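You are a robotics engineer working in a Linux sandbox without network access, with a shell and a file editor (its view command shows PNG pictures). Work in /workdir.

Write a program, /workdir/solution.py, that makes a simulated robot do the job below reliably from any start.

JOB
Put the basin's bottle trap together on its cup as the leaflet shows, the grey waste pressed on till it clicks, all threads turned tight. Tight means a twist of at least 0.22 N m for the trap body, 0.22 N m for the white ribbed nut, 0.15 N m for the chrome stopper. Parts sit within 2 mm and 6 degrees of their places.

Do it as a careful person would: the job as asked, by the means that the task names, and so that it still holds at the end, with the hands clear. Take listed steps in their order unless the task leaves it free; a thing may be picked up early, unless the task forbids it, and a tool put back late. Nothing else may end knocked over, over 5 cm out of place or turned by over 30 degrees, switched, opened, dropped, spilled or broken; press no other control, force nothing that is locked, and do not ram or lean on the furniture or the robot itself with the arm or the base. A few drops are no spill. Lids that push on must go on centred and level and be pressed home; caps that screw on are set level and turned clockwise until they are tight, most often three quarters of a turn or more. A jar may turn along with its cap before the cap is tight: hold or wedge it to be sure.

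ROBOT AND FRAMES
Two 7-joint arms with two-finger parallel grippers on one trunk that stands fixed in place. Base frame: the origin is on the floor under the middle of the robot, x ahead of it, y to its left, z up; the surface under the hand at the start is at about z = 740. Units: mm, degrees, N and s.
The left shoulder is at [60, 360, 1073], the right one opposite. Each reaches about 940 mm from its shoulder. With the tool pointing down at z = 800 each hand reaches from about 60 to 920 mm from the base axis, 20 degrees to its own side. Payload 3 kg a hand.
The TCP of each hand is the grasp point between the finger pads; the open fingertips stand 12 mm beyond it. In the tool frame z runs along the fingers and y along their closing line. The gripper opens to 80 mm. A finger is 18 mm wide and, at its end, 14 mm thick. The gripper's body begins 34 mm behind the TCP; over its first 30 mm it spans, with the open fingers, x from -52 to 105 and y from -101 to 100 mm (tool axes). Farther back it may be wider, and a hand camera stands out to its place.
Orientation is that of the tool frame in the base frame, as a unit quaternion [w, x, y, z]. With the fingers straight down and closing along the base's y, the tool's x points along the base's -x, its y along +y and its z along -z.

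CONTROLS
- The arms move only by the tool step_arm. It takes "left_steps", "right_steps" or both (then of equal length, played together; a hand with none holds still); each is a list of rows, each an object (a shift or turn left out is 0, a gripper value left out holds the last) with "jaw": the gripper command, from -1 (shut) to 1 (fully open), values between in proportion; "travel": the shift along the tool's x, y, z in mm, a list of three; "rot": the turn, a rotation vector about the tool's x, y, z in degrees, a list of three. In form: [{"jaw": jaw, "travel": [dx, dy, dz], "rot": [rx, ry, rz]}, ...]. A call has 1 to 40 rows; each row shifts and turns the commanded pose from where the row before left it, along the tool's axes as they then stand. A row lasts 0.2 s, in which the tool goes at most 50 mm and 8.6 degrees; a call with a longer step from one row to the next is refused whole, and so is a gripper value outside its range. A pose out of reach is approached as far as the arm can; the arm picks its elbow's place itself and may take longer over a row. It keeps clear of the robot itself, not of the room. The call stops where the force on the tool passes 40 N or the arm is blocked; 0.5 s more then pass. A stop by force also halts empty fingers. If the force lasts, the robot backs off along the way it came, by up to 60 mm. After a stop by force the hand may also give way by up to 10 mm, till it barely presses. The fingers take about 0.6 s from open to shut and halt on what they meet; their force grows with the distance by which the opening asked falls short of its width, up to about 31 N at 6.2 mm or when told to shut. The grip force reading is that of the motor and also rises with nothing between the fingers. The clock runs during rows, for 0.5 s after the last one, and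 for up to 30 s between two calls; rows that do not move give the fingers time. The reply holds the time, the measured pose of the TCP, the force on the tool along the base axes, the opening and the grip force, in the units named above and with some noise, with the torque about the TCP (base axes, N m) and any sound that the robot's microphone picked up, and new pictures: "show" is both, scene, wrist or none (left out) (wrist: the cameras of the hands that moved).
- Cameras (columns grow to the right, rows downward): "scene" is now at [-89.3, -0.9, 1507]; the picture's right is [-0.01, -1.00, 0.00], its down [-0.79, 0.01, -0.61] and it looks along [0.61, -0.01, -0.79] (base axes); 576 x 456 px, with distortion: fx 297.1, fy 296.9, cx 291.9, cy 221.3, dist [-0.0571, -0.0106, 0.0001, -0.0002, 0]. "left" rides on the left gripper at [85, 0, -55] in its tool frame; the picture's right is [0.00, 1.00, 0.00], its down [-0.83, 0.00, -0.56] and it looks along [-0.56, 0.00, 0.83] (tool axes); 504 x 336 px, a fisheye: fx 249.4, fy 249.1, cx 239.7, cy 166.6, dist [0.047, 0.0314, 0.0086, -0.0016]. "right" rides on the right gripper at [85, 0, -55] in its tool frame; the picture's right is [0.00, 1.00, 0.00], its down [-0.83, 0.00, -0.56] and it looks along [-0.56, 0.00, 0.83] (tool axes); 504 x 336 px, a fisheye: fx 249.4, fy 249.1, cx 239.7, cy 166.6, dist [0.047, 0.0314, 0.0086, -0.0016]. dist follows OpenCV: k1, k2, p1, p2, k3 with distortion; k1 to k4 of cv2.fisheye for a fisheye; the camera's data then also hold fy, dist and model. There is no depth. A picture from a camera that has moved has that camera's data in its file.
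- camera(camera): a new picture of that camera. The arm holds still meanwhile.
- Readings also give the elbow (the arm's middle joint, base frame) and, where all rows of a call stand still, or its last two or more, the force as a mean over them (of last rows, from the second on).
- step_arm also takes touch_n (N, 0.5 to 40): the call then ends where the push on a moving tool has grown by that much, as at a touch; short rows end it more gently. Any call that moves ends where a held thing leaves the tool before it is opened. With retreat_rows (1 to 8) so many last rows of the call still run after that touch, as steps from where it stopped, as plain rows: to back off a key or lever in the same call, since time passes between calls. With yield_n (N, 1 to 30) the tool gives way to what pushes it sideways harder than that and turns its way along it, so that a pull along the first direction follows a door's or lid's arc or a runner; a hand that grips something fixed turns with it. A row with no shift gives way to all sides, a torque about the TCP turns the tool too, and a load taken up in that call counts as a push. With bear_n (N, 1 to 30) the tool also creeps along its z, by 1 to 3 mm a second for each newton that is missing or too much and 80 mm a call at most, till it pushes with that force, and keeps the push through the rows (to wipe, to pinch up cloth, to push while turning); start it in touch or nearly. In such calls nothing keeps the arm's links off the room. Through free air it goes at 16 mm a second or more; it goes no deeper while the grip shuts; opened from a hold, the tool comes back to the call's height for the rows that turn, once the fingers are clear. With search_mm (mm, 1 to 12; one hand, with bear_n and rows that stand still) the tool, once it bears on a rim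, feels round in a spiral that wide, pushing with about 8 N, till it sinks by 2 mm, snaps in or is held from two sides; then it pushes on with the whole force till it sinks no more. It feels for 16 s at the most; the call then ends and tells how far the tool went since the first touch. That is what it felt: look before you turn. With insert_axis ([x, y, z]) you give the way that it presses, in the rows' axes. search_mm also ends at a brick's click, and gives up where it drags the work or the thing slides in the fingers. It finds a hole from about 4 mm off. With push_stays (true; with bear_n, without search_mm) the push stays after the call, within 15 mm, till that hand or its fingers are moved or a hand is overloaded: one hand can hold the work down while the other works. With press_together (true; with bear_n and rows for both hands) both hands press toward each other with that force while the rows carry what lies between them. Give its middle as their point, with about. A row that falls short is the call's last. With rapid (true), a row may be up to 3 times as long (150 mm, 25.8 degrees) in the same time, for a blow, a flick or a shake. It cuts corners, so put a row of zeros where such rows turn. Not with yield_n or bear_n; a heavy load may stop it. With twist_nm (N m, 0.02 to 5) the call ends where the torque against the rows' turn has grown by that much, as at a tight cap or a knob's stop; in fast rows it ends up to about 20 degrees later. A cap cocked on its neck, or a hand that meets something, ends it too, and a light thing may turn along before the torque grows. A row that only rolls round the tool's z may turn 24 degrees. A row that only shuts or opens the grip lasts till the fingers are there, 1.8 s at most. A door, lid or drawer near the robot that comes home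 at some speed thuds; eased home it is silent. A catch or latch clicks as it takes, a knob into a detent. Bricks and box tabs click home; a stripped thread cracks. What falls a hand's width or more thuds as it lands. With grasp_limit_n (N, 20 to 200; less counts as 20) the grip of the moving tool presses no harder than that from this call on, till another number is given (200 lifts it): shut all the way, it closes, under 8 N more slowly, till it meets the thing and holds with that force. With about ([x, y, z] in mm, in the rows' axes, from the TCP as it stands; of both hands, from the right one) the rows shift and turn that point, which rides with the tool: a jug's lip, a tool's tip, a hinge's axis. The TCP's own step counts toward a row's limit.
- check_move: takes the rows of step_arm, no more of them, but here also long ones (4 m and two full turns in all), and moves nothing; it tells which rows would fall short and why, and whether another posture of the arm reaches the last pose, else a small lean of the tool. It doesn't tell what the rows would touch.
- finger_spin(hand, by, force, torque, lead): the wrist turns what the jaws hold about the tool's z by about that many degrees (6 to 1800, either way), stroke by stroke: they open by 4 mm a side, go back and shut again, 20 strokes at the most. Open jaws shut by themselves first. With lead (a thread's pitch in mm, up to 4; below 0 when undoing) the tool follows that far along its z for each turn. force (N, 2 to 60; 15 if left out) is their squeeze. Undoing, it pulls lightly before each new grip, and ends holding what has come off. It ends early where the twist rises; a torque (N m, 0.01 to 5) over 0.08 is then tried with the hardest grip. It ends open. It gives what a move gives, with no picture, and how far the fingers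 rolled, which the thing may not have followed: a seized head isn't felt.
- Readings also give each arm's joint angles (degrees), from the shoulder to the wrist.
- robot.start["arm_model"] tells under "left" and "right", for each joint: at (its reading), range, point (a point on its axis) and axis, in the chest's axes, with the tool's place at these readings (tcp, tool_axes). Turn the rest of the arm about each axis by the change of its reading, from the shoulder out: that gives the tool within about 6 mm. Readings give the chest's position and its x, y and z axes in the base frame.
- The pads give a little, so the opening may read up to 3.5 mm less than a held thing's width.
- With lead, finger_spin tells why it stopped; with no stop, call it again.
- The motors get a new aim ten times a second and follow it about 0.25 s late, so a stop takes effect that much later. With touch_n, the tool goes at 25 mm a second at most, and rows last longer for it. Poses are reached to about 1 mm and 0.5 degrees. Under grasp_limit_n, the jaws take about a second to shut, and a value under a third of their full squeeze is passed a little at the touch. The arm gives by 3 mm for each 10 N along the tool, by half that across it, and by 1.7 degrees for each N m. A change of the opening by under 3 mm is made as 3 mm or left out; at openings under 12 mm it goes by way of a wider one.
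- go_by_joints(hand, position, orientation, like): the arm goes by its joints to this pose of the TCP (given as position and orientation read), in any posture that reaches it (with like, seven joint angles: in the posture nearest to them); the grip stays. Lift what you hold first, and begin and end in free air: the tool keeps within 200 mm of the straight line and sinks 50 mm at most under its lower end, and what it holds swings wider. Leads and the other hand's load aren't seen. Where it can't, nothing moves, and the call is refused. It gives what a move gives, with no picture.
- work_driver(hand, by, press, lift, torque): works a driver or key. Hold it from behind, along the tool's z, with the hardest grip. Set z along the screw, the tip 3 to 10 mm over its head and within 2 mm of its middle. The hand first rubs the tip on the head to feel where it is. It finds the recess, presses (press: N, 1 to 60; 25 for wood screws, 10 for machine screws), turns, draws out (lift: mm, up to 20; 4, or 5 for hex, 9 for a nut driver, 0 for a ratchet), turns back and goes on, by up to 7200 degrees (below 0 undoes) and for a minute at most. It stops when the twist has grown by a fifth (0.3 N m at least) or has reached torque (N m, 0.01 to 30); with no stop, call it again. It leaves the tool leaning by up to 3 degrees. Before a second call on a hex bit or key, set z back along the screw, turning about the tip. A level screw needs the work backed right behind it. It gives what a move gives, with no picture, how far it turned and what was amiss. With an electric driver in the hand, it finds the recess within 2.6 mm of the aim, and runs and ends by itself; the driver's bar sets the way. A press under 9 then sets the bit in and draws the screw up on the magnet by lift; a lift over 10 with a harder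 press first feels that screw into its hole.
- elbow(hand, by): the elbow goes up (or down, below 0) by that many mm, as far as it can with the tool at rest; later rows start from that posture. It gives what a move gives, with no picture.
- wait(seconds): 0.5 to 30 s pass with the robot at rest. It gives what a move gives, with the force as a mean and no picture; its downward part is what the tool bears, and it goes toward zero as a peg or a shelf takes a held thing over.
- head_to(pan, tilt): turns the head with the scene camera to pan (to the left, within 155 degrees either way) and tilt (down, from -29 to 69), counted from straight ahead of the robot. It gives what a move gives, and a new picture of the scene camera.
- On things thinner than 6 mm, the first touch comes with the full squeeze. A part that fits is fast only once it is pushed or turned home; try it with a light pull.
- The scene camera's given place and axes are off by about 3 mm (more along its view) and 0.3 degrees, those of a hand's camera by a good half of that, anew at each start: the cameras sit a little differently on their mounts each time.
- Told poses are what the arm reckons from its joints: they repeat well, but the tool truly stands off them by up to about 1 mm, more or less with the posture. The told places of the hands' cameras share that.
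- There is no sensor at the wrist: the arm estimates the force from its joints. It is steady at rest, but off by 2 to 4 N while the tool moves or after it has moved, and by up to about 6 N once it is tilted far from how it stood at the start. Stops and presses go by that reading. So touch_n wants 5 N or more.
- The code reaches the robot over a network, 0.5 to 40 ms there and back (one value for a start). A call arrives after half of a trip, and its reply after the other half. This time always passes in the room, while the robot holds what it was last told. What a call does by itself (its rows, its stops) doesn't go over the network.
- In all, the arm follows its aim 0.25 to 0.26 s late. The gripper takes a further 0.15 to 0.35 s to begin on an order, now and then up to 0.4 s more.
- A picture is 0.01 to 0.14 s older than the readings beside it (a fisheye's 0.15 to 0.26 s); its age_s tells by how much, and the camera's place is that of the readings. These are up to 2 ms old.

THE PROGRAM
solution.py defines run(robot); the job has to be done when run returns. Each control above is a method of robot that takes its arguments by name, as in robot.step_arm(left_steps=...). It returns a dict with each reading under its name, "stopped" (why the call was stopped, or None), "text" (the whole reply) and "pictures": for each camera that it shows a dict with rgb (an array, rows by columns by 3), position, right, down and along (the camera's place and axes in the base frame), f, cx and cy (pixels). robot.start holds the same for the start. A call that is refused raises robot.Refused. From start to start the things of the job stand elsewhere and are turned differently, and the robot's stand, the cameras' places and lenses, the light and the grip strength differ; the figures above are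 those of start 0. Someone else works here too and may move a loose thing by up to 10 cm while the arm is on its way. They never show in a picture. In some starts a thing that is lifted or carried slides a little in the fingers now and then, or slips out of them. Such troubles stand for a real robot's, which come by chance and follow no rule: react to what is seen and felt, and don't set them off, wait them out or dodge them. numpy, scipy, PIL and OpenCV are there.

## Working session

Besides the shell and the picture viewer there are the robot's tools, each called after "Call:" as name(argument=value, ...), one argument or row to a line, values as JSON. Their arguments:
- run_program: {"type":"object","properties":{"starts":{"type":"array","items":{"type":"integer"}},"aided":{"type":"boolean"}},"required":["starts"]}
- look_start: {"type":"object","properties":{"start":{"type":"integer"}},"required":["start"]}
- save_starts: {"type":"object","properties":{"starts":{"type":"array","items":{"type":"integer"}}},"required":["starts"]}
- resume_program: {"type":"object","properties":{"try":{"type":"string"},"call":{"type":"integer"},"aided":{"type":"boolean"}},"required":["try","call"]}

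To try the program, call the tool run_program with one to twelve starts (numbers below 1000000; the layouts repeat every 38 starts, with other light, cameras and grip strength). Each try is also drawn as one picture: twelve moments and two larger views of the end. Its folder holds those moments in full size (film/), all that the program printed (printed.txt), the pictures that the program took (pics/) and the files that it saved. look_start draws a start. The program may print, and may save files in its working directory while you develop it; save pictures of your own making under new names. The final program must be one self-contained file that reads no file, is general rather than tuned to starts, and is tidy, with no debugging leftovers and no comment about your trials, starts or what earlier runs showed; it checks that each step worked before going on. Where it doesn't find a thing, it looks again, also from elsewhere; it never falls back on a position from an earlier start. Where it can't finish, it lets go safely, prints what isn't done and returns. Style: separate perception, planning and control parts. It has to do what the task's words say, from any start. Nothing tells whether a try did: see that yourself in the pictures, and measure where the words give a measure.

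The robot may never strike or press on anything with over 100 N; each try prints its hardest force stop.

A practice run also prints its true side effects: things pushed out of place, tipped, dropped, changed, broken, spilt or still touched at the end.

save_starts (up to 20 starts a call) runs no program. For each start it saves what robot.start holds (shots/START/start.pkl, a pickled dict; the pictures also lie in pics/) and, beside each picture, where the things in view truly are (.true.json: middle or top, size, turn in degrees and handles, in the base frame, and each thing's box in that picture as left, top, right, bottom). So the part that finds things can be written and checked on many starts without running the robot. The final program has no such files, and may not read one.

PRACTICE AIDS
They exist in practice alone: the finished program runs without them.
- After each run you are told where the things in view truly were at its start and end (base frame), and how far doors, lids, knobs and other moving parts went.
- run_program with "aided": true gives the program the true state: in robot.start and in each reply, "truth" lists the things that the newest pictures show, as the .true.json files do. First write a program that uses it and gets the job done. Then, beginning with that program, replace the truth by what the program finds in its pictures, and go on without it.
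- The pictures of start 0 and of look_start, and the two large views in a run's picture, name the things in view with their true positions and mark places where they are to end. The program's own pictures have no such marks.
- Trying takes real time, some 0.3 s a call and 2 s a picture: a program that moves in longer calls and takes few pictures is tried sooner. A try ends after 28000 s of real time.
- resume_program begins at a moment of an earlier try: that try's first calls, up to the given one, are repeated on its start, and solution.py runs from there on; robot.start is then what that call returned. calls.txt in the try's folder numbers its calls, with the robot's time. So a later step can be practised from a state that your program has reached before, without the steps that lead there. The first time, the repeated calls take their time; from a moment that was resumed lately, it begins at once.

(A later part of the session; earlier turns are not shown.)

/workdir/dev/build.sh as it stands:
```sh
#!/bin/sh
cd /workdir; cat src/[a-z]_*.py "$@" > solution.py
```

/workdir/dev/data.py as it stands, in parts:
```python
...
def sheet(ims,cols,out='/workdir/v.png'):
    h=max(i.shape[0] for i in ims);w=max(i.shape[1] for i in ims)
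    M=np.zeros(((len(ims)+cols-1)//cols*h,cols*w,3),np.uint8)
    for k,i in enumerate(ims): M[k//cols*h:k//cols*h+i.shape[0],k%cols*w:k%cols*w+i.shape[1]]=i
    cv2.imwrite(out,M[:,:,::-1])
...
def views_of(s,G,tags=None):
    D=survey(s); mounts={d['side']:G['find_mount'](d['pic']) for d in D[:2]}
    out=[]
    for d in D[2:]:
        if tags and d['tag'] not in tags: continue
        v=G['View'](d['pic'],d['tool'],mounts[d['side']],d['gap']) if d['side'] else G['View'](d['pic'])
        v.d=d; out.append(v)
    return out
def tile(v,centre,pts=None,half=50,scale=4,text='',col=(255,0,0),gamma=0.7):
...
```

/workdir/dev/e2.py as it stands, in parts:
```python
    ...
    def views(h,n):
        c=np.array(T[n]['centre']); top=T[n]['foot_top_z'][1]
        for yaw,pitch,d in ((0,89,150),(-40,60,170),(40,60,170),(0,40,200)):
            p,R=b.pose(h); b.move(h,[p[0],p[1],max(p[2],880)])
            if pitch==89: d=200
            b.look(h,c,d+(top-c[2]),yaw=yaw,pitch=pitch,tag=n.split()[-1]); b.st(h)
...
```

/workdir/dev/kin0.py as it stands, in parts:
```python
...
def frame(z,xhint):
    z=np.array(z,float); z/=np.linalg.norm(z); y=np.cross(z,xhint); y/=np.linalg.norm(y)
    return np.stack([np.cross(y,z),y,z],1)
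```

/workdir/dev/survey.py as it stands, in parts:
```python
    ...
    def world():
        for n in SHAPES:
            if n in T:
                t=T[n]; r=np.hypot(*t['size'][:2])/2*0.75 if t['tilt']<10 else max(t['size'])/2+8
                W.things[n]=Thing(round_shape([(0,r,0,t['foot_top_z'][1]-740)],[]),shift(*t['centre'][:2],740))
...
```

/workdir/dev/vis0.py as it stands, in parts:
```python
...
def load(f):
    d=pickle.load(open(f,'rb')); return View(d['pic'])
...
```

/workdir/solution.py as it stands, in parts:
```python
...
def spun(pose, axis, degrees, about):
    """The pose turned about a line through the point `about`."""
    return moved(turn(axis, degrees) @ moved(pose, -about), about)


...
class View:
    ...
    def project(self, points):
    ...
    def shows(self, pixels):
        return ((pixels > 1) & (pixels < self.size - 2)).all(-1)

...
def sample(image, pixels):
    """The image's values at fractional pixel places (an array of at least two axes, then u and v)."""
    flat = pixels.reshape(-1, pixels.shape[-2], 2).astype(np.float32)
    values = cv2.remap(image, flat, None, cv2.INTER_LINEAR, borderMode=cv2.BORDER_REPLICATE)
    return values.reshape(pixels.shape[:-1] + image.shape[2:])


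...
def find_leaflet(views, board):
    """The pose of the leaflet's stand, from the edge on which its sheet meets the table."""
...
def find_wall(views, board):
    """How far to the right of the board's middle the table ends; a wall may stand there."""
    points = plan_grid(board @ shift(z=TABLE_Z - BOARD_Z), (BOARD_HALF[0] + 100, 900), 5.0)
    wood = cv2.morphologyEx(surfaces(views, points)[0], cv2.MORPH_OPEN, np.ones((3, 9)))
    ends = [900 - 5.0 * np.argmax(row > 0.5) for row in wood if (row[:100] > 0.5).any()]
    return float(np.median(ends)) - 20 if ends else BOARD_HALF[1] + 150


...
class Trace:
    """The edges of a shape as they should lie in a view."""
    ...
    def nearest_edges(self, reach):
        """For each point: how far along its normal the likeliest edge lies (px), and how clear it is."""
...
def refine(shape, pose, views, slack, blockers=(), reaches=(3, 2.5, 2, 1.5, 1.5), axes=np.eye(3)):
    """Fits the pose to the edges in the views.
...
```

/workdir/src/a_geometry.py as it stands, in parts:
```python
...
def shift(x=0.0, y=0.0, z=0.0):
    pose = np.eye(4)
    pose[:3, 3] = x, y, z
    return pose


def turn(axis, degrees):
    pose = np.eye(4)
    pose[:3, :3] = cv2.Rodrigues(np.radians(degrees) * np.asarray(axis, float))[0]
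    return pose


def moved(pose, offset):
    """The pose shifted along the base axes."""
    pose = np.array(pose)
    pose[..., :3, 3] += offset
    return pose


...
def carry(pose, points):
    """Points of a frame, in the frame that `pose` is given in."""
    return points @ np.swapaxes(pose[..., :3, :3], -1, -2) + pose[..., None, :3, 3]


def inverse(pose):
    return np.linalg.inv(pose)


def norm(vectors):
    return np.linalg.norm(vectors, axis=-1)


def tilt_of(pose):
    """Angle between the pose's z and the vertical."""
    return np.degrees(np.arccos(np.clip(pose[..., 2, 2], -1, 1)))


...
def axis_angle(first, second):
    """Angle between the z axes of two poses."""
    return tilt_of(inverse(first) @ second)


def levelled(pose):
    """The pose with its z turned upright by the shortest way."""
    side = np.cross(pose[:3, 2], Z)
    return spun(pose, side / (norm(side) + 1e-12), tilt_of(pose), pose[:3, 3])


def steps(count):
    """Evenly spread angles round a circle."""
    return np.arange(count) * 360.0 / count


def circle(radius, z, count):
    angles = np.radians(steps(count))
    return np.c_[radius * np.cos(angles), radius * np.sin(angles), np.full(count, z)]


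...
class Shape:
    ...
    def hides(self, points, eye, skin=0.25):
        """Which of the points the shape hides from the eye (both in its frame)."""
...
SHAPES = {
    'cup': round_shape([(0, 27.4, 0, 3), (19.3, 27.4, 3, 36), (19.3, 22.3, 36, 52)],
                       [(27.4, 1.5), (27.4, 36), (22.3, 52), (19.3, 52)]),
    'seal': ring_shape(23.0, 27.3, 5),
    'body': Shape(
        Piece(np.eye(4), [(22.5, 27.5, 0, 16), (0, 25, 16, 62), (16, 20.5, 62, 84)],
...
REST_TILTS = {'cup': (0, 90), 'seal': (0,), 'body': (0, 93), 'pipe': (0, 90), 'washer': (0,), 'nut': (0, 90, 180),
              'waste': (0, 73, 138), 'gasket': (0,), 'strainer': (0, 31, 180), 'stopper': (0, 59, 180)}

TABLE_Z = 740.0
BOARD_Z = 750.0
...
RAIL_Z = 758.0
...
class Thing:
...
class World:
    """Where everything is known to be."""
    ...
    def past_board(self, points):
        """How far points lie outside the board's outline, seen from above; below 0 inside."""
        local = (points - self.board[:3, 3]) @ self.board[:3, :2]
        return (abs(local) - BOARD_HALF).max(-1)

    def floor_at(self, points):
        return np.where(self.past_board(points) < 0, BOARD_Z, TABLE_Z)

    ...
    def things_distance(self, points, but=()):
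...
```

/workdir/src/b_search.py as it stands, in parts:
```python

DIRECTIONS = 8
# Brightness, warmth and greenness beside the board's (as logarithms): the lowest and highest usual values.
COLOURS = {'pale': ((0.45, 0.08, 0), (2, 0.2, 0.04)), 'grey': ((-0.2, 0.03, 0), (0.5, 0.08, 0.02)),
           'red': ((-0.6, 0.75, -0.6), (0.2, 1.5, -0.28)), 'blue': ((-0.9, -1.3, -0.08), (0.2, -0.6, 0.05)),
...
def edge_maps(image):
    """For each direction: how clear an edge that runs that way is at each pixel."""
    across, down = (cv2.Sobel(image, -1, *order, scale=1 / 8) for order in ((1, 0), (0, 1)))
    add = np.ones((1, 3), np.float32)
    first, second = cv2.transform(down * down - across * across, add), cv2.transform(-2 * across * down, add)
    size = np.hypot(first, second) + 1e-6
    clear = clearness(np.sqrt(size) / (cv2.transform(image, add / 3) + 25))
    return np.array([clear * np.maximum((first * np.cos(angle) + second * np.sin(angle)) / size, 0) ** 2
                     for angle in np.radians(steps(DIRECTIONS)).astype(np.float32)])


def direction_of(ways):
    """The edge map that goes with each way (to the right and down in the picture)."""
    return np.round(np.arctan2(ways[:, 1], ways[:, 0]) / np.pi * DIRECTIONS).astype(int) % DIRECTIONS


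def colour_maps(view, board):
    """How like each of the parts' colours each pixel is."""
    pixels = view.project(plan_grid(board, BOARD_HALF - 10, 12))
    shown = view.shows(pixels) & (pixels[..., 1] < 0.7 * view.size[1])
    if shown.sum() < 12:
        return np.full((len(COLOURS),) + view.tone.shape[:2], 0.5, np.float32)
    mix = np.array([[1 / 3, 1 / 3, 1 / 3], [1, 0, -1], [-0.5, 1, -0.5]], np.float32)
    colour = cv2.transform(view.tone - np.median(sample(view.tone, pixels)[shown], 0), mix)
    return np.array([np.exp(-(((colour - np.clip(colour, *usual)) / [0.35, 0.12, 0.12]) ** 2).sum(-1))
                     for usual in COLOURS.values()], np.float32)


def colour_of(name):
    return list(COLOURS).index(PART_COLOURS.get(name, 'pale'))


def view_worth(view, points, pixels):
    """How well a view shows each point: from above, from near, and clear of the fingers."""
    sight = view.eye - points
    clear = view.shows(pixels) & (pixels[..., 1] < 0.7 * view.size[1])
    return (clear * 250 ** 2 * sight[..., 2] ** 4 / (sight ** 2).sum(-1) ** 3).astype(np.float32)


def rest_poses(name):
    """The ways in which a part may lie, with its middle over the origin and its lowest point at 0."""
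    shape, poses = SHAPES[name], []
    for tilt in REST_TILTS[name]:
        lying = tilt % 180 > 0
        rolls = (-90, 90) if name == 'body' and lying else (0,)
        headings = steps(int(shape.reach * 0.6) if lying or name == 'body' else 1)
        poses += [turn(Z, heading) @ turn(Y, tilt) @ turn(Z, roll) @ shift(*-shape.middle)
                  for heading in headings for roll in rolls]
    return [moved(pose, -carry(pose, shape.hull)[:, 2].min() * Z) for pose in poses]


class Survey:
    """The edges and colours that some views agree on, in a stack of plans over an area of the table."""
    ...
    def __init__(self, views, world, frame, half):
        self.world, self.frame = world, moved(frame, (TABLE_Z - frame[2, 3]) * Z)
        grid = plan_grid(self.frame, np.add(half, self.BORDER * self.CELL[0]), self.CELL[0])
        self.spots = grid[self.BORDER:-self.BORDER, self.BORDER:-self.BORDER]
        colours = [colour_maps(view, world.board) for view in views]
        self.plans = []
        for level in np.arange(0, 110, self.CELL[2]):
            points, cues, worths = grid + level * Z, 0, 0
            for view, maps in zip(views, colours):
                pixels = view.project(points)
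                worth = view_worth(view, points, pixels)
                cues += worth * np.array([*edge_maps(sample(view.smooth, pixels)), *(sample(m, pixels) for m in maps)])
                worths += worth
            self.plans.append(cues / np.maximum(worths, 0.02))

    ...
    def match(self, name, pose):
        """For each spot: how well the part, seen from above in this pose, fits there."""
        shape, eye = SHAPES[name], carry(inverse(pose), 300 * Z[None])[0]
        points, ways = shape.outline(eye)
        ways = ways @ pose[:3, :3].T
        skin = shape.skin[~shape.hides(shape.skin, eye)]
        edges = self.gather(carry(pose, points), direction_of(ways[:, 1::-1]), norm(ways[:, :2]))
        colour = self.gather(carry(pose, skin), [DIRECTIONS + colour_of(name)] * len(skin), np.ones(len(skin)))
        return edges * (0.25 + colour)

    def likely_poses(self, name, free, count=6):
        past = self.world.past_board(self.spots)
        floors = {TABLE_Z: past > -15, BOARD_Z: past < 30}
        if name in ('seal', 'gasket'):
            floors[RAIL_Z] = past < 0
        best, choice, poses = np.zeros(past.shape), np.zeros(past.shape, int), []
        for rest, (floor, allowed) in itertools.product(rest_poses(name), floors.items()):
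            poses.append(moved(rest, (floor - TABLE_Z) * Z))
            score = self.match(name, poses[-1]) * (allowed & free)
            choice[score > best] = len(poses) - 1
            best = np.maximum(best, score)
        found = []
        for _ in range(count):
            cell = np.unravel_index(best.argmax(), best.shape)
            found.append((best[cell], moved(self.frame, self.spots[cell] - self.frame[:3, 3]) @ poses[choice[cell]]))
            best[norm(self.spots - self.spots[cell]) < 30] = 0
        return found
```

View /workdir/v.png

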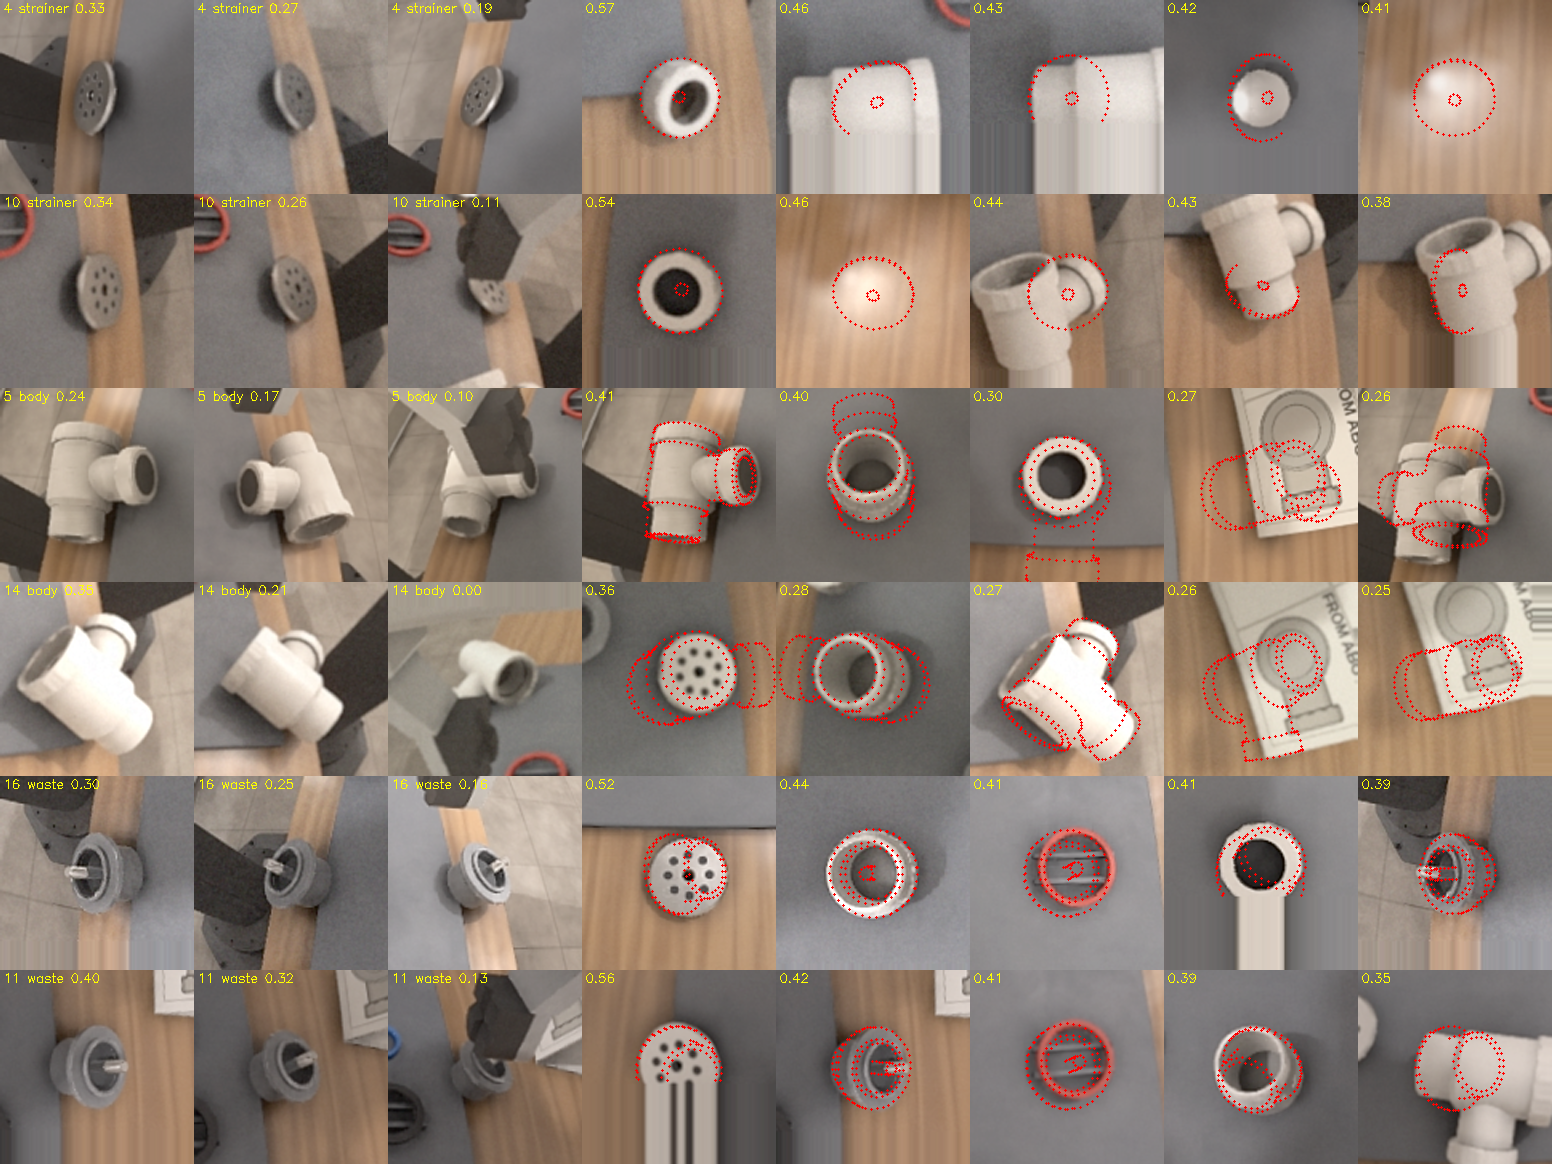

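```bash
cd /workdir && python3 - <<'E'
p='src/b_search.py'; s=open(p).read()
s=s.replace('''    return np.array([clear * np.maximum((first * np.cos(angle) + second * np.sin(angle)) / size, 0) ** 2
                     for angle in np.radians(steps(DIRECTIONS)).astype(np.float32)])
''','''    maps = [clear * np.maximum((first * np.cos(angle) + second * np.sin(angle)) / size, 0) ** 2
            for angle in np.radians(steps(DIRECTIONS)).astype(np.float32)]
    return np.array([edges - cv2.blur(edges, (11, 11)) for edges in maps])
''')
s=s.replace("    for tilt in REST_TILTS[name]:","    for tilt in REST_TILTS[name] + (EDGE_TILT,) * (shape.height < 60):")
s=s.replace("DIRECTIONS = 8\n","DIRECTIONS = 8\nEDGE_TILT = 20            # of a part that stands half on the board\n")
a=s.index("    def likely_poses")
s=s[:a]+'''    def likely_poses(self, name, free, count=14):
        """The best few poses of the part, with no more than three at one spot."""
        past, found = self.world.past_board(self.spots), []
        floors = {TABLE_Z: past > -15, BOARD_Z: past < 30}
        if name in ON_RAILS:
            floors[RAIL_Z] = past < 0
        for rest in rest_poses(name):
            on_edge = abs(tilt_of(rest) - EDGE_TILT) < 1
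            for floor, allowed in ({TABLE_Z: abs(past) < 25} if on_edge else floors).items():
                pose = moved(rest, (floor - TABLE_Z) * Z)
                score = self.match(name, pose) * (allowed & free)
                for _ in range(5):
                    row, column = np.unravel_index(score.argmax(), score.shape)
                    found.append((score[row, column], self.spots[row, column], pose))
                    cv2.circle(score, (column, row), 12, 0, -1)
        kept = []
        for _, spot, pose in sorted(found, key=lambda entry: -entry[0]):
            rivals = [other for place, other in kept if norm(place - spot) < 30]
            if len(rivals) < 3 and all(axis_angle(pose, other) > 25 or pose[:3, 0] @ other[:3, 0] < 0 and name == 'body'
                                       for other in rivals):
                kept.append((spot, pose))
            if len(kept) == count:
                break
        return [moved(self.frame, spot - self.frame[:3, 3]) @ pose for spot, pose in kept]


def fitness(shape, pose, views, blockers=()):
    """0 to 1: the share of the shape's outline that lies on clear edges in the views."""
    found = whole = 1e-6
    for view in views:
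        trace = Trace(shape, pose, view, blockers)
        if len(trace.points) > 5:
            offsets, clear = trace.nearest_edges(2)
            found += trace.lengths @ (clear * np.exp(-(offsets / 1.2) ** 2))
            whole += trace.lengths.sum()
        whole += trace.whole_length / 10
    return found / whole * 1.1


def colour_match(name, pose, views, colours):
    shape, matches = SHAPES[name], [[0.5]]
    for view in views:
        skin = shape.skin[~shape.hides(shape.skin, carry(inverse(pose), view.eye[None])[0])]
        pixels = view.project(carry(pose, skin))
        if view.shows(pixels).any():
            matches.append(sample(colours[view][colour_of(name)], pixels[None, view.shows(pixels)])[0])
    return np.concatenate(matches).mean()


def settle(name, pose, views, world):
    """Fits a part that rests on the table, the board or its rails; level if it looks level."""
    shape = SHAPES[name]
    pose = refine(shape, pose, views, (5, 5, 4, 10, 10, 10), reaches=(4, 3, 2.5, 2, 1.5))
    flip = turn(X, 180 * (tilt_of(pose) > 90))
    if tilt_of(pose @ flip) < 9:
        level = levelled(pose @ flip) @ flip
        hull = carry(level, shape.hull)
        foot = hull[hull[:, 2] < hull[:, 2].min() + 0.1]
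        floor = world.floor_at(foot.mean(0))
        if name in ON_RAILS and foot[0, 2] > (floor + RAIL_Z) / 2:
            floor = RAIL_Z
        level = refine(shape, moved(level, (floor - foot[0, 2]) * Z), views, (4, 4, 0, 0, 0, 10))
        if fitness(shape, level, views) > 0.85 * fitness(shape, pose, views):
            return level
    return pose


def sightings(name, poses, views, world, colours):
    """(score, Thing) for each of the rough poses, once fitted to the views that show it best."""
    found = []
    for pose in poses:
        middle = Thing(SHAPES[name], pose).middle
        best = sorted(views, key=lambda view: -view_worth(view, middle, view.project(middle)))[:3]
        best = [view for view in best if view_worth(view, middle, view.project(middle)) > 0.02]
        if best:
            pose = settle(name, pose, best, world)
            found.append((fitness(SHAPES[name], pose, best), colour_match(name, pose, best, colours), Thing(SHAPES[name], pose)))
    return found
'''
s=s.replace('''        colours = [colour_maps(view, world.board) for view in views]
''','''        self.colours = {view: colour_maps(view, world.board) for view in views}
''').replace("for view, maps in zip(views, colours):","for view, maps in self.colours.items():")
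open(p,'w').write(s)
p='src/a_geometry.py'; s=open(p).read()
s=s.replace('''TABLE_Z = 740.0''','''ON_RAILS = ('seal', 'gasket')

TABLE_Z = 740.0''').replace("180)}\n\nON_RAILS","180)}\nON_RAILS")
open(p,'w').write(s)
E
dev/build.sh; cat > /tmp/a.py <<'E'
import sys,time,pickle; sys.path.insert(0,'dev')
exec(open('solution.py').read())
from data import *
cv2.setNumThreads(1)
boards=pickle.load(open('/tmp/boards.pkl','rb'))
for s in map(int,sys.argv[1:]):
    V=views_of(s,globals(),['scene','over']); W=World(); W.board=boards[s]; W.leaflet=find_leaflet(V[:1],W.board); W.wall=find_wall(V[:1],W.board); V=V[1:]
    t0=time.time(); S=Survey(V,W,W.board@shift(40),(224,450)); free=W.things_distance(S.spots+15*Z)>8; P={n:S.likely_poses(n,free) for n in SHAPES}; out=f'{s} {time.time()-t0:.0f}s'
    P={n:sightings(n,P[n],V,W,S.colours) for n in P}; out+=f' {time.time()-t0:.0f}s'
    T=V[-1].d['truth']
    pickle.dump(({n:[(a,b,t.pose) for a,b,t in P[n]] for n in P},T),open(f'/tmp/rough{s}.pkl','wb'))
    for n in P:
        sc=np.array([a*(0.25+b) for a,b,_ in P[n]]); d=np.array([norm(t.middle[:2]-T[n]['centre'][:2]) for *_,t in P[n]]); 
        if d.min()>20: out+=f' | {n} MISSING'; continue
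        k=np.argmax(sc*(d<20)); oth=(sc*(d>20)).max()+1e-3; tl=tilt_of(P[n][k][2].pose)
        bad=abs(tl-T[n]['tilt'])>8
        if oth>sc[k] or bad or d[k]>(20 if n=='body' else 4): out+=f' | {n} {d[k]:.0f} {sc[k]:.2f}/{oth:.2f}'+('' if not bad else f" t{tl:.0f}/{T[n]['tilt']}")
    print(out,flush=True)
E
export OMP_NUM_THREADS=1 OPENBLAS_NUM_THREADS=1; python3 /tmp/a.py $(seq 0 18) > /tmp/o1 & python3 /tmp/a.py $(seq 19 37) > /tmp/o2; wait; cat /tmp/o1 /tmp/o2
```

```text
Traceback (most recent call last):
  File "/tmp/a.py", line 8, in <module>
    t0=time.time(); S=Survey(V,W,W.board@shift(40),(224,450)); free=W.things_distance(S.spots+15*Z)>8; P={n:S.likely_poses(n,free) for n in SHAPES}; out=f'{s} {time.time()-t0:.0f}s'
                                                                                                            ~~~~~~~~~~~~~~^^^^^^^^
  File "<string>", line 641, in likely_poses
  File "<string>", line 586, in rest_poses
TypeError: can't multiply sequence by non-int of type 'numpy.bool'
Traceback (most recent call last):
  File "/tmp/a.py", line 8, in <module>
    t0=time.time(); S=Survey(V,W,W.board@shift(40),(224,450)); free=W.things_distance(S.spots+15*Z)>8; P={n:S.likely_poses(n,free) for n in SHAPES}; out=f'{s} {time.time()-t0:.0f}s'
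                                                                                                            ~~~~~~~~~~~~~~^^^^^^^^
  File "<string>", line 641, in likely_poses
  File "<string>", line 586, in rest_poses
TypeError: can't multiply sequence by non-int of type 'numpy.bool'
```

```bash
cd /workdir && sed -i 's/+ (EDGE_TILT,) \* (shape.height < 60):/+ ((EDGE_TILT,) if shape.height < 60 else ()):/' src/b_search.py && dev/build.sh; export OMP_NUM_THREADS=1 OPENBLAS_NUM_THREADS=1; python3 /tmp/a.py $(seq 0 18) > /tmp/o1 & python3 /tmp/a.py $(seq 19 37) > /tmp/o2; wait; cat /tmp/o1 /tmp/o2
```

```text
0 7s 9s | washer 3 0.99/0.13 t20/0
1 8s 10s | pipe 1 0.37/0.38 | strainer 0 0.45/0.43 t26/0
2 8s 10s | pipe 0 0.31/0.35 | strainer 1 0.72/0.48 t9/0
3 9s 12s | strainer 0 0.78/0.42 t177/0
4 10s 13s | pipe 1 0.30/0.43 | strainer MISSING
5 10s 13s
6 9s 12s
7 12s 14s | pipe 1 0.34/0.39
8 11s 13s | pipe 1 0.27/0.40 | stopper 0 0.40/0.50
9 11s 13s | pipe 1 0.29/0.37
10 11s 13s | pipe 0 0.25/0.34 | strainer MISSING | stopper 1 0.43/0.62 t176/0
11 11s 13s | pipe 1 0.30/0.42
12 12s 14s | strainer 1 0.61/0.42 t10/0 | stopper 1 0.53/0.54
13 11s 14s | pipe 0 0.28/0.40 | stopper 3 0.43/0.46 t9/0
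14 11s 13s
15 10s 12s | pipe 1 0.34/0.39 | strainer 2 0.82/0.42 t179/4
16 10s 13s | pipe 1 0.32/0.33 | strainer 3 0.67/0.42 t170/0
17 11s 13s | pipe 1 0.29/0.32 | strainer 2 0.68/0.39 t177/0
18 12s 14s | pipe 1 0.29/0.31
19 7s 10s | strainer 1 0.62/0.41 t179/0
20 8s 10s | pipe 0 0.27/0.34 | strainer 1 0.52/0.44 t10/0 | stopper 2 0.24/0.47
21 9s 11s | pipe 2 0.30/0.34 | washer 1 0.61/0.12 t11/0 | strainer 1 0.59/0.43 t10/0
22 10s 12s
23 10s 14s | washer 2 0.43/0.12 t17/30 | strainer 2 0.66/0.40 t175/0
24 9s 11s | stopper 6 0.89/0.46 t53/0
25 12s 14s | pipe 1 0.28/0.33 | washer 2 0.55/0.10 t14/26 | strainer 0 0.65/0.49 t179/0
26 10s 13s | body 15 0.31/0.17 t93/104
27 10s 12s | pipe 1 0.33/0.44 | strainer 1 0.52/0.53
28 12s 14s | pipe 0 0.33/0.34
29 10s 12s | strainer 0 0.64/0.50 t179/0
30 10s 12s | pipe 1 0.35/0.39 | gasket 7 0.33/0.22 | strainer 0 0.53/0.53
31 11s 13s | body 15 0.45/0.19 t93/80 | pipe 2 0.24/0.31 | strainer 1 0.64/0.46 t23/0
32 11s 13s | washer 2 0.52/0.12 t19/29 | strainer 1 0.63/0.52 t12/0
33 10s 13s | stopper 1 0.43/0.50 t0/56
34 10s 12s | strainer 1 0.67/0.52 t176/0
35 11s 13s | pipe 1 0.33/0.33
36 11s 13s | pipe 1 0.29/0.33
37 10s 12s | pipe 0 0.36/0.36 | strainer 1 0.43/0.44
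```

```bash
cd /workdir && python3 - <<'E'
p='src/b_search.py'; s=open(p).read()
s=s.replace('''def colour_maps(''','''def balanced(ways):
    """Weights for stretches of edge, such that long straight runs count for less."""
    lengths, directions = norm(ways), direction_of(ways)
    return lengths / np.sqrt(np.bincount(directions, lengths)[directions] + 1e-6)


def colour_maps(''')
s=s.replace('''        ways = ways @ pose[:3, :3].T
''','''        ways = ways @ pose[1::-1, :3].T
''').replace("direction_of(ways[:, 1::-1]), norm(ways[:, :2]))","direction_of(ways), balanced(ways))")
a=s.index("def fitness")
s=s[:a]+'''def fitness(shape, pose, views, blockers=()):
    """0 to 1: the share of the shape's outline that lies on clear edges in the views."""
    found, seen = 0.0, 0.0
    for view in views:
        trace = Trace(shape, pose, view, blockers)
        if len(trace.points) > 5:
            offsets, clear = trace.nearest_edges(2)
            share = trace.lengths.sum() / trace.whole_length
            found += share * np.average(clear * np.exp(-(offsets / 1.2) ** 2),
                                        weights=balanced(trace.normals * trace.lengths[:, None]))
            seen += share
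    return found / max(seen, 0.4)


def colour_match(name, pose, views, colours):
    shape, matches = SHAPES[name], [[0.5]]
    for view in views:
        skin = shape.skin[~shape.hides(shape.skin, carry(inverse(pose), view.eye[None])[0])]
        pixels = view.project(carry(pose, skin))
        if view.shows(pixels).any():
            matches.append(sample(colours[view][colour_of(name)], pixels[None, view.shows(pixels)])[0])
    return np.concatenate(matches).mean()


def settle(name, pose, views, world):
    """Fits a part that rests on the table, the board or its rails: its fitness and its pose."""
    shape = SHAPES[name]
    free = refine(shape, pose, views, (5, 5, 4, 10, 10, 10), reaches=(4, 3, 2.5, 2, 1.5))
    middle, hull = Thing(shape, free).middle, carry(free, shape.hull)
    sunk = (world.floor_at(hull) - hull[:, 2]).max()
    straddles = np.ptp(world.floor_at(hull)) > 0
    belief = 0.95 if straddles and abs(sunk) < 4 else 0.7
    tilt = min(REST_TILTS[name], key=lambda rest: abs(rest - tilt_of(free)))
    side = np.cross(Z, free[:3, 2])
    resting = spun(free, side / (norm(side) + 1e-12), tilt - tilt_of(free), middle)
    lowest = carry(resting, shape.hull)[:, 2].min()
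    floor = world.floor_at(middle)
    if name in ON_RAILS and lowest > (BOARD_Z + RAIL_Z) / 2:
        floor = RAIL_Z
    resting = refine(shape, moved(resting, (floor - lowest) * Z), views, (4, 4, 0, 0, 0, 10))
    return max((belief * fitness(shape, free, views), free), (fitness(shape, resting, views), resting),
               key=lambda fit: fit[0])


def sightings(name, poses, views, world, colours):
    """(score, Thing) for each of the rough poses, once fitted to the views that show it best."""
    found = []
    for pose in poses:
        middle = Thing(SHAPES[name], pose).middle
        worth = {view: view_worth(view, middle, view.project(middle)) for view in views}
        best = [view for view in sorted(views, key=worth.get)[-3:] if worth[view] > 0.02]
        if best:
            score, pose = settle(name, pose, best, world)
            found.append((score * (0.4 + 0.6 * colour_match(name, pose, best, colours)), Thing(SHAPES[name], pose)))
    return found


def overlap(first, second):
    """Whether two things take up the same ground."""
    plans = [cv2.convexHull(carry(thing.pose, thing.shape.hull)[:, :2].astype(np.float32))
             for thing in (first, second)]
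    return cv2.intersectConvexConvex(*plans)[0] > 0.3 * min(map(cv2.contourArea, plans))


def find_parts(views, world, names, frame, half):
    """{name: (score, Thing)}: the set of sightings in an area that explains the views best."""
    survey = Survey(views, world, frame, half)
    free = world.things_distance(survey.spots + 15 * Z, but=names) > 8
    others = [thing for name, thing in world.things.items() if name not in names]
    sets = [(0.0, {})]
    for name in names:
        options = [(score, thing) for score, thing
                   in sightings(name, survey.likely_poses(name, free), views, world, survey.colours)
                   if not any(overlap(thing, other) for other in others)]
        sets += [(total + score * thing.shape.reach, {**found, name: (score, thing)})
                 for total, found in sets for score, thing in options
                 if not any(norm(thing.middle - other.middle) < 90 and overlap(thing, other) for _, other in found.values())]
        sets = sorted(sets, key=lambda entry: -entry[0])[:60]
    return sets[0][1]
'''
open(p,'w').write(s)
E
dev/build.sh; cat > /tmp/a.py <<'E'
import sys,time,pickle; sys.path.insert(0,'dev')
exec(open('solution.py').read())
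from data import *
cv2.setNumThreads(1)
boards=pickle.load(open('/tmp/boards.pkl','rb'))
for s in map(int,sys.argv[1:]):
    V=views_of(s,globals(),['scene','over']); W=World(); W.board=boards[s]; W.leaflet=find_leaflet(V[:1],W.board); W.wall=find_wall(V[:1],W.board); V=V[1:]
    t0=time.time(); P=find_parts(V,W,list(SHAPES),W.board@shift(40),(224,450)); out=f'{s} {time.time()-t0:.0f}s'
    T=V[-1].d['truth']
    pickle.dump(({n:(a,t.pose) for n,(a,t) in P.items()},T),open(f'/tmp/rough{s}.pkl','wb'))
    for n in SHAPES:
        if n not in P: out+=f' | {n} MISSING'; continue
        sc,t=P[n]; d=norm(t.middle[:2]-T[n]['centre'][:2]); tl=tilt_of(t.pose); bad=abs(tl-T[n]['tilt'])>8
        if bad or d>(20 if n=='body' else 4): out+=f' | {n} {d:.0f} {sc:.2f}'+('' if not bad else f" t{tl:.0f}/{T[n]['tilt']}")
    print(out,flush=True)
E
export OMP_NUM_THREADS=1 OPENBLAS_NUM_THREADS=1; python3 /tmp/a.py $(seq 0 18) > /tmp/o1 & python3 /tmp/a.py $(seq 19 37) > /tmp/o2; wait; cat /tmp/o1 /tmp/o2
```

```text
0 14s | washer 3 0.56 t20/0
1 15s
2 13s
3 15s
4 14s | strainer MISSING
5 14s
6 13s
7 15s
8 14s
9 15s
10 15s | strainer 633 0.24
11 15s
12 15s
13 15s | stopper 3 0.35 t9/0
14 15s
15 15s | strainer 2 0.64 t179/4
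16 14s
17 15s
18 14s
19 15s
20 14s | stopper 5 0.23 t0/59
21 14s
22 15s
23 15s | washer 2 0.37 t17/30
24 11s
25 15s | washer 2 0.44 t14/26
26 15s | body 14 0.27 t93/104
27 14s
28 15s
29 14s
30 16s | gasket 7 0.29
31 16s
32 15s | washer 2 0.41 t19/29
33 14s | stopper 2 0.34 t0/56
34 15s
35 15s
36 14s
37 13s
```

```bash
cd /workdir && cat > /tmp/c.py <<'E'
import sys,time,pickle; sys.path.insert(0,'dev')
exec(open('solution.py').read())
from data import *
cv2.setNumThreads(1)
boards=pickle.load(open('/tmp/boards.pkl','rb'))
for s in map(int,sys.argv[1:]):
    V=views_of(s,globals()); W=World(); W.board=boards[s]; W.leaflet=find_leaflet(V[:1],W.board); W.wall=find_wall(V[:1],W.board)
    R,_=pickle.load(open(f'/tmp/rough{s}.pkl','rb')); W.things={n:Thing(SHAPES[n],p) for n,(a,p) in R.items()}
    out=f'{s}'; res={}; t0=time.time()
    for n in SHAPES:
        vs=[v for v in V if v.d['tag']==n]
        if not vs: out+=f' | {n} noviews'; continue
        T=vs[-1].d['truth']
        P=find_parts(vs,W,[n],moved(W.board,np.array(T[n]['centre'])-W.board[:3,3]),(30,30))
        if n not in P: out+=f' | {n} MISSING'; continue
        sc,t=P[n]; d=norm(t.middle[:2]-T[n]['centre'][:2]); tl=tilt_of(t.pose); bad=abs(tl-T[n]['tilt'])>4; dz=t.middle[2]-T[n]['centre'][2]
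        res[n]=(sc,t.pose,T[n])
        if bad or (n!='body' and (d>2 or abs(dz)>2)) or sc<0.3: out+=f' | {n} d{d:.1f} dz{dz:.1f} {sc:.2f}'+f" t{tl:.0f}/{T[n]['tilt']}"
    pickle.dump(res,open(f'/tmp/fine{s}.pkl','wb'))
    print(f'{time.time()-t0:.0f}s',out,flush=True)
E
export OMP_NUM_THREADS=1 OPENBLAS_NUM_THREADS=1; python3 /tmp/c.py $(seq 0 18) > /tmp/o1 & python3 /tmp/c.py $(seq 19 37) > /tmp/o2; wait; cat /tmp/o1 /tmp/o2
```

```text
5s 0
5s 1 | nut d1.3 dz2.7 0.34 t1/13
6s 2 | body d13.8 dz-4.9 0.28 t93/100
5s 3
5s 4 | nut d0.6 dz0.4 0.59 t9/16 | strainer d0.5 dz-0.7 0.27 t31/31
5s 5
5s 6 | pipe d1.0 dz-0.0 0.26 t0/0
5s 7 | nut d1.8 dz-0.3 0.28 t5/20
5s 8 | pipe d1.4 dz-0.0 0.24 t0/0
5s 9 | pipe d0.3 dz-0.0 0.30 t0/0
5s 10 | body d13.9 dz-1.0 0.39 t93/104
5s 11
5s 12
5s 13
5s 14
5s 15 | body d14.8 dz-3.9 0.28 t93/82 | nut d2.4 dz3.1 0.34 t4/15
5s 16 | pipe d1.3 dz-0.0 0.30 t0/0
5s 17
5s 18
5s 19 | washer d0.6 dz-2.8 0.49 t20/30 | nut d2.0 dz2.2 0.31 t7/14
5s 20 | pipe d1.3 dz-0.0 0.29 t0/0 | nut d2.3 dz0.3 0.47 t8/20 | stopper d1.1 dz-1.7 0.28 t20/59
5s 21
5s 22 | body d16.3 dz-3.9 0.33 t93/104
5s 23 | washer d0.8 dz-1.4 0.51 t23/30
5s 24 | body d14.8 dz1.9 0.37 t90/86 | nut d0.9 dz-1.1 0.54 t14/20
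5s 25 | nut d0.9 dz0.3 0.52 t10/18
5s 26 | body d14.4 dz-0.9 0.29 t93/104 | nut d1.7 dz1.4 0.42 t8/17
5s 27 | nut d1.8 dz0.9 0.35 t4/18
5s 28 | strainer d1.6 dz1.1 0.44 t27/32
5s 29
5s 30
5s 31
5s 32 | washer d1.4 dz-2.1 0.52 t23/29 | nut d0.3 dz0.1 0.56 t10/15
5s 33 | pipe d1.8 dz-0.0 0.27 t0/0 | stopper d0.6 dz-3.0 0.32 t180/56
5s 34 | pipe d0.4 dz-0.0 0.29 t0/0 | nut d0.9 dz1.5 0.48 t6/13
5s 35 | nut d0.7 dz-0.3 0.51 t9/14
5s 36
5s 37 | nut d2.2 dz2.9 0.38 t6/14
```

```bash
cd /workdir && cat > /tmp/b.py <<'E'
import sys,pickle; sys.path.insert(0,'dev')
exec(open('solution.py').read())
from data import *
ims=[]
for a in sys.argv[1:]:
    s,n=a.split(':'); s=int(s)
    sc,p,T=pickle.load(open(f'/tmp/fine{s}.pkl','rb'))[n]
    for v in views_of(s,globals(),[n]):
        c=Thing(SHAPES[n],p).middle; h=85 if n in('body','pipe') else 52
        ims.append(tile(v,c,Trace(SHAPES[n],p,v).pixels,half=h,scale=260/(2*h+1),text=f'{a} {sc:.2f} t{tilt_of(p):.0f}/{T["tilt"]}'))
sheet(ims,6)
E
python3 /tmp/b.py 1:nut 7:nut 27:nut 20:stopper 33:stopper 19:washer 26:body 15:body 4:strainer 22:waste 8:pipe 0:body
```

```text
(no output)
```

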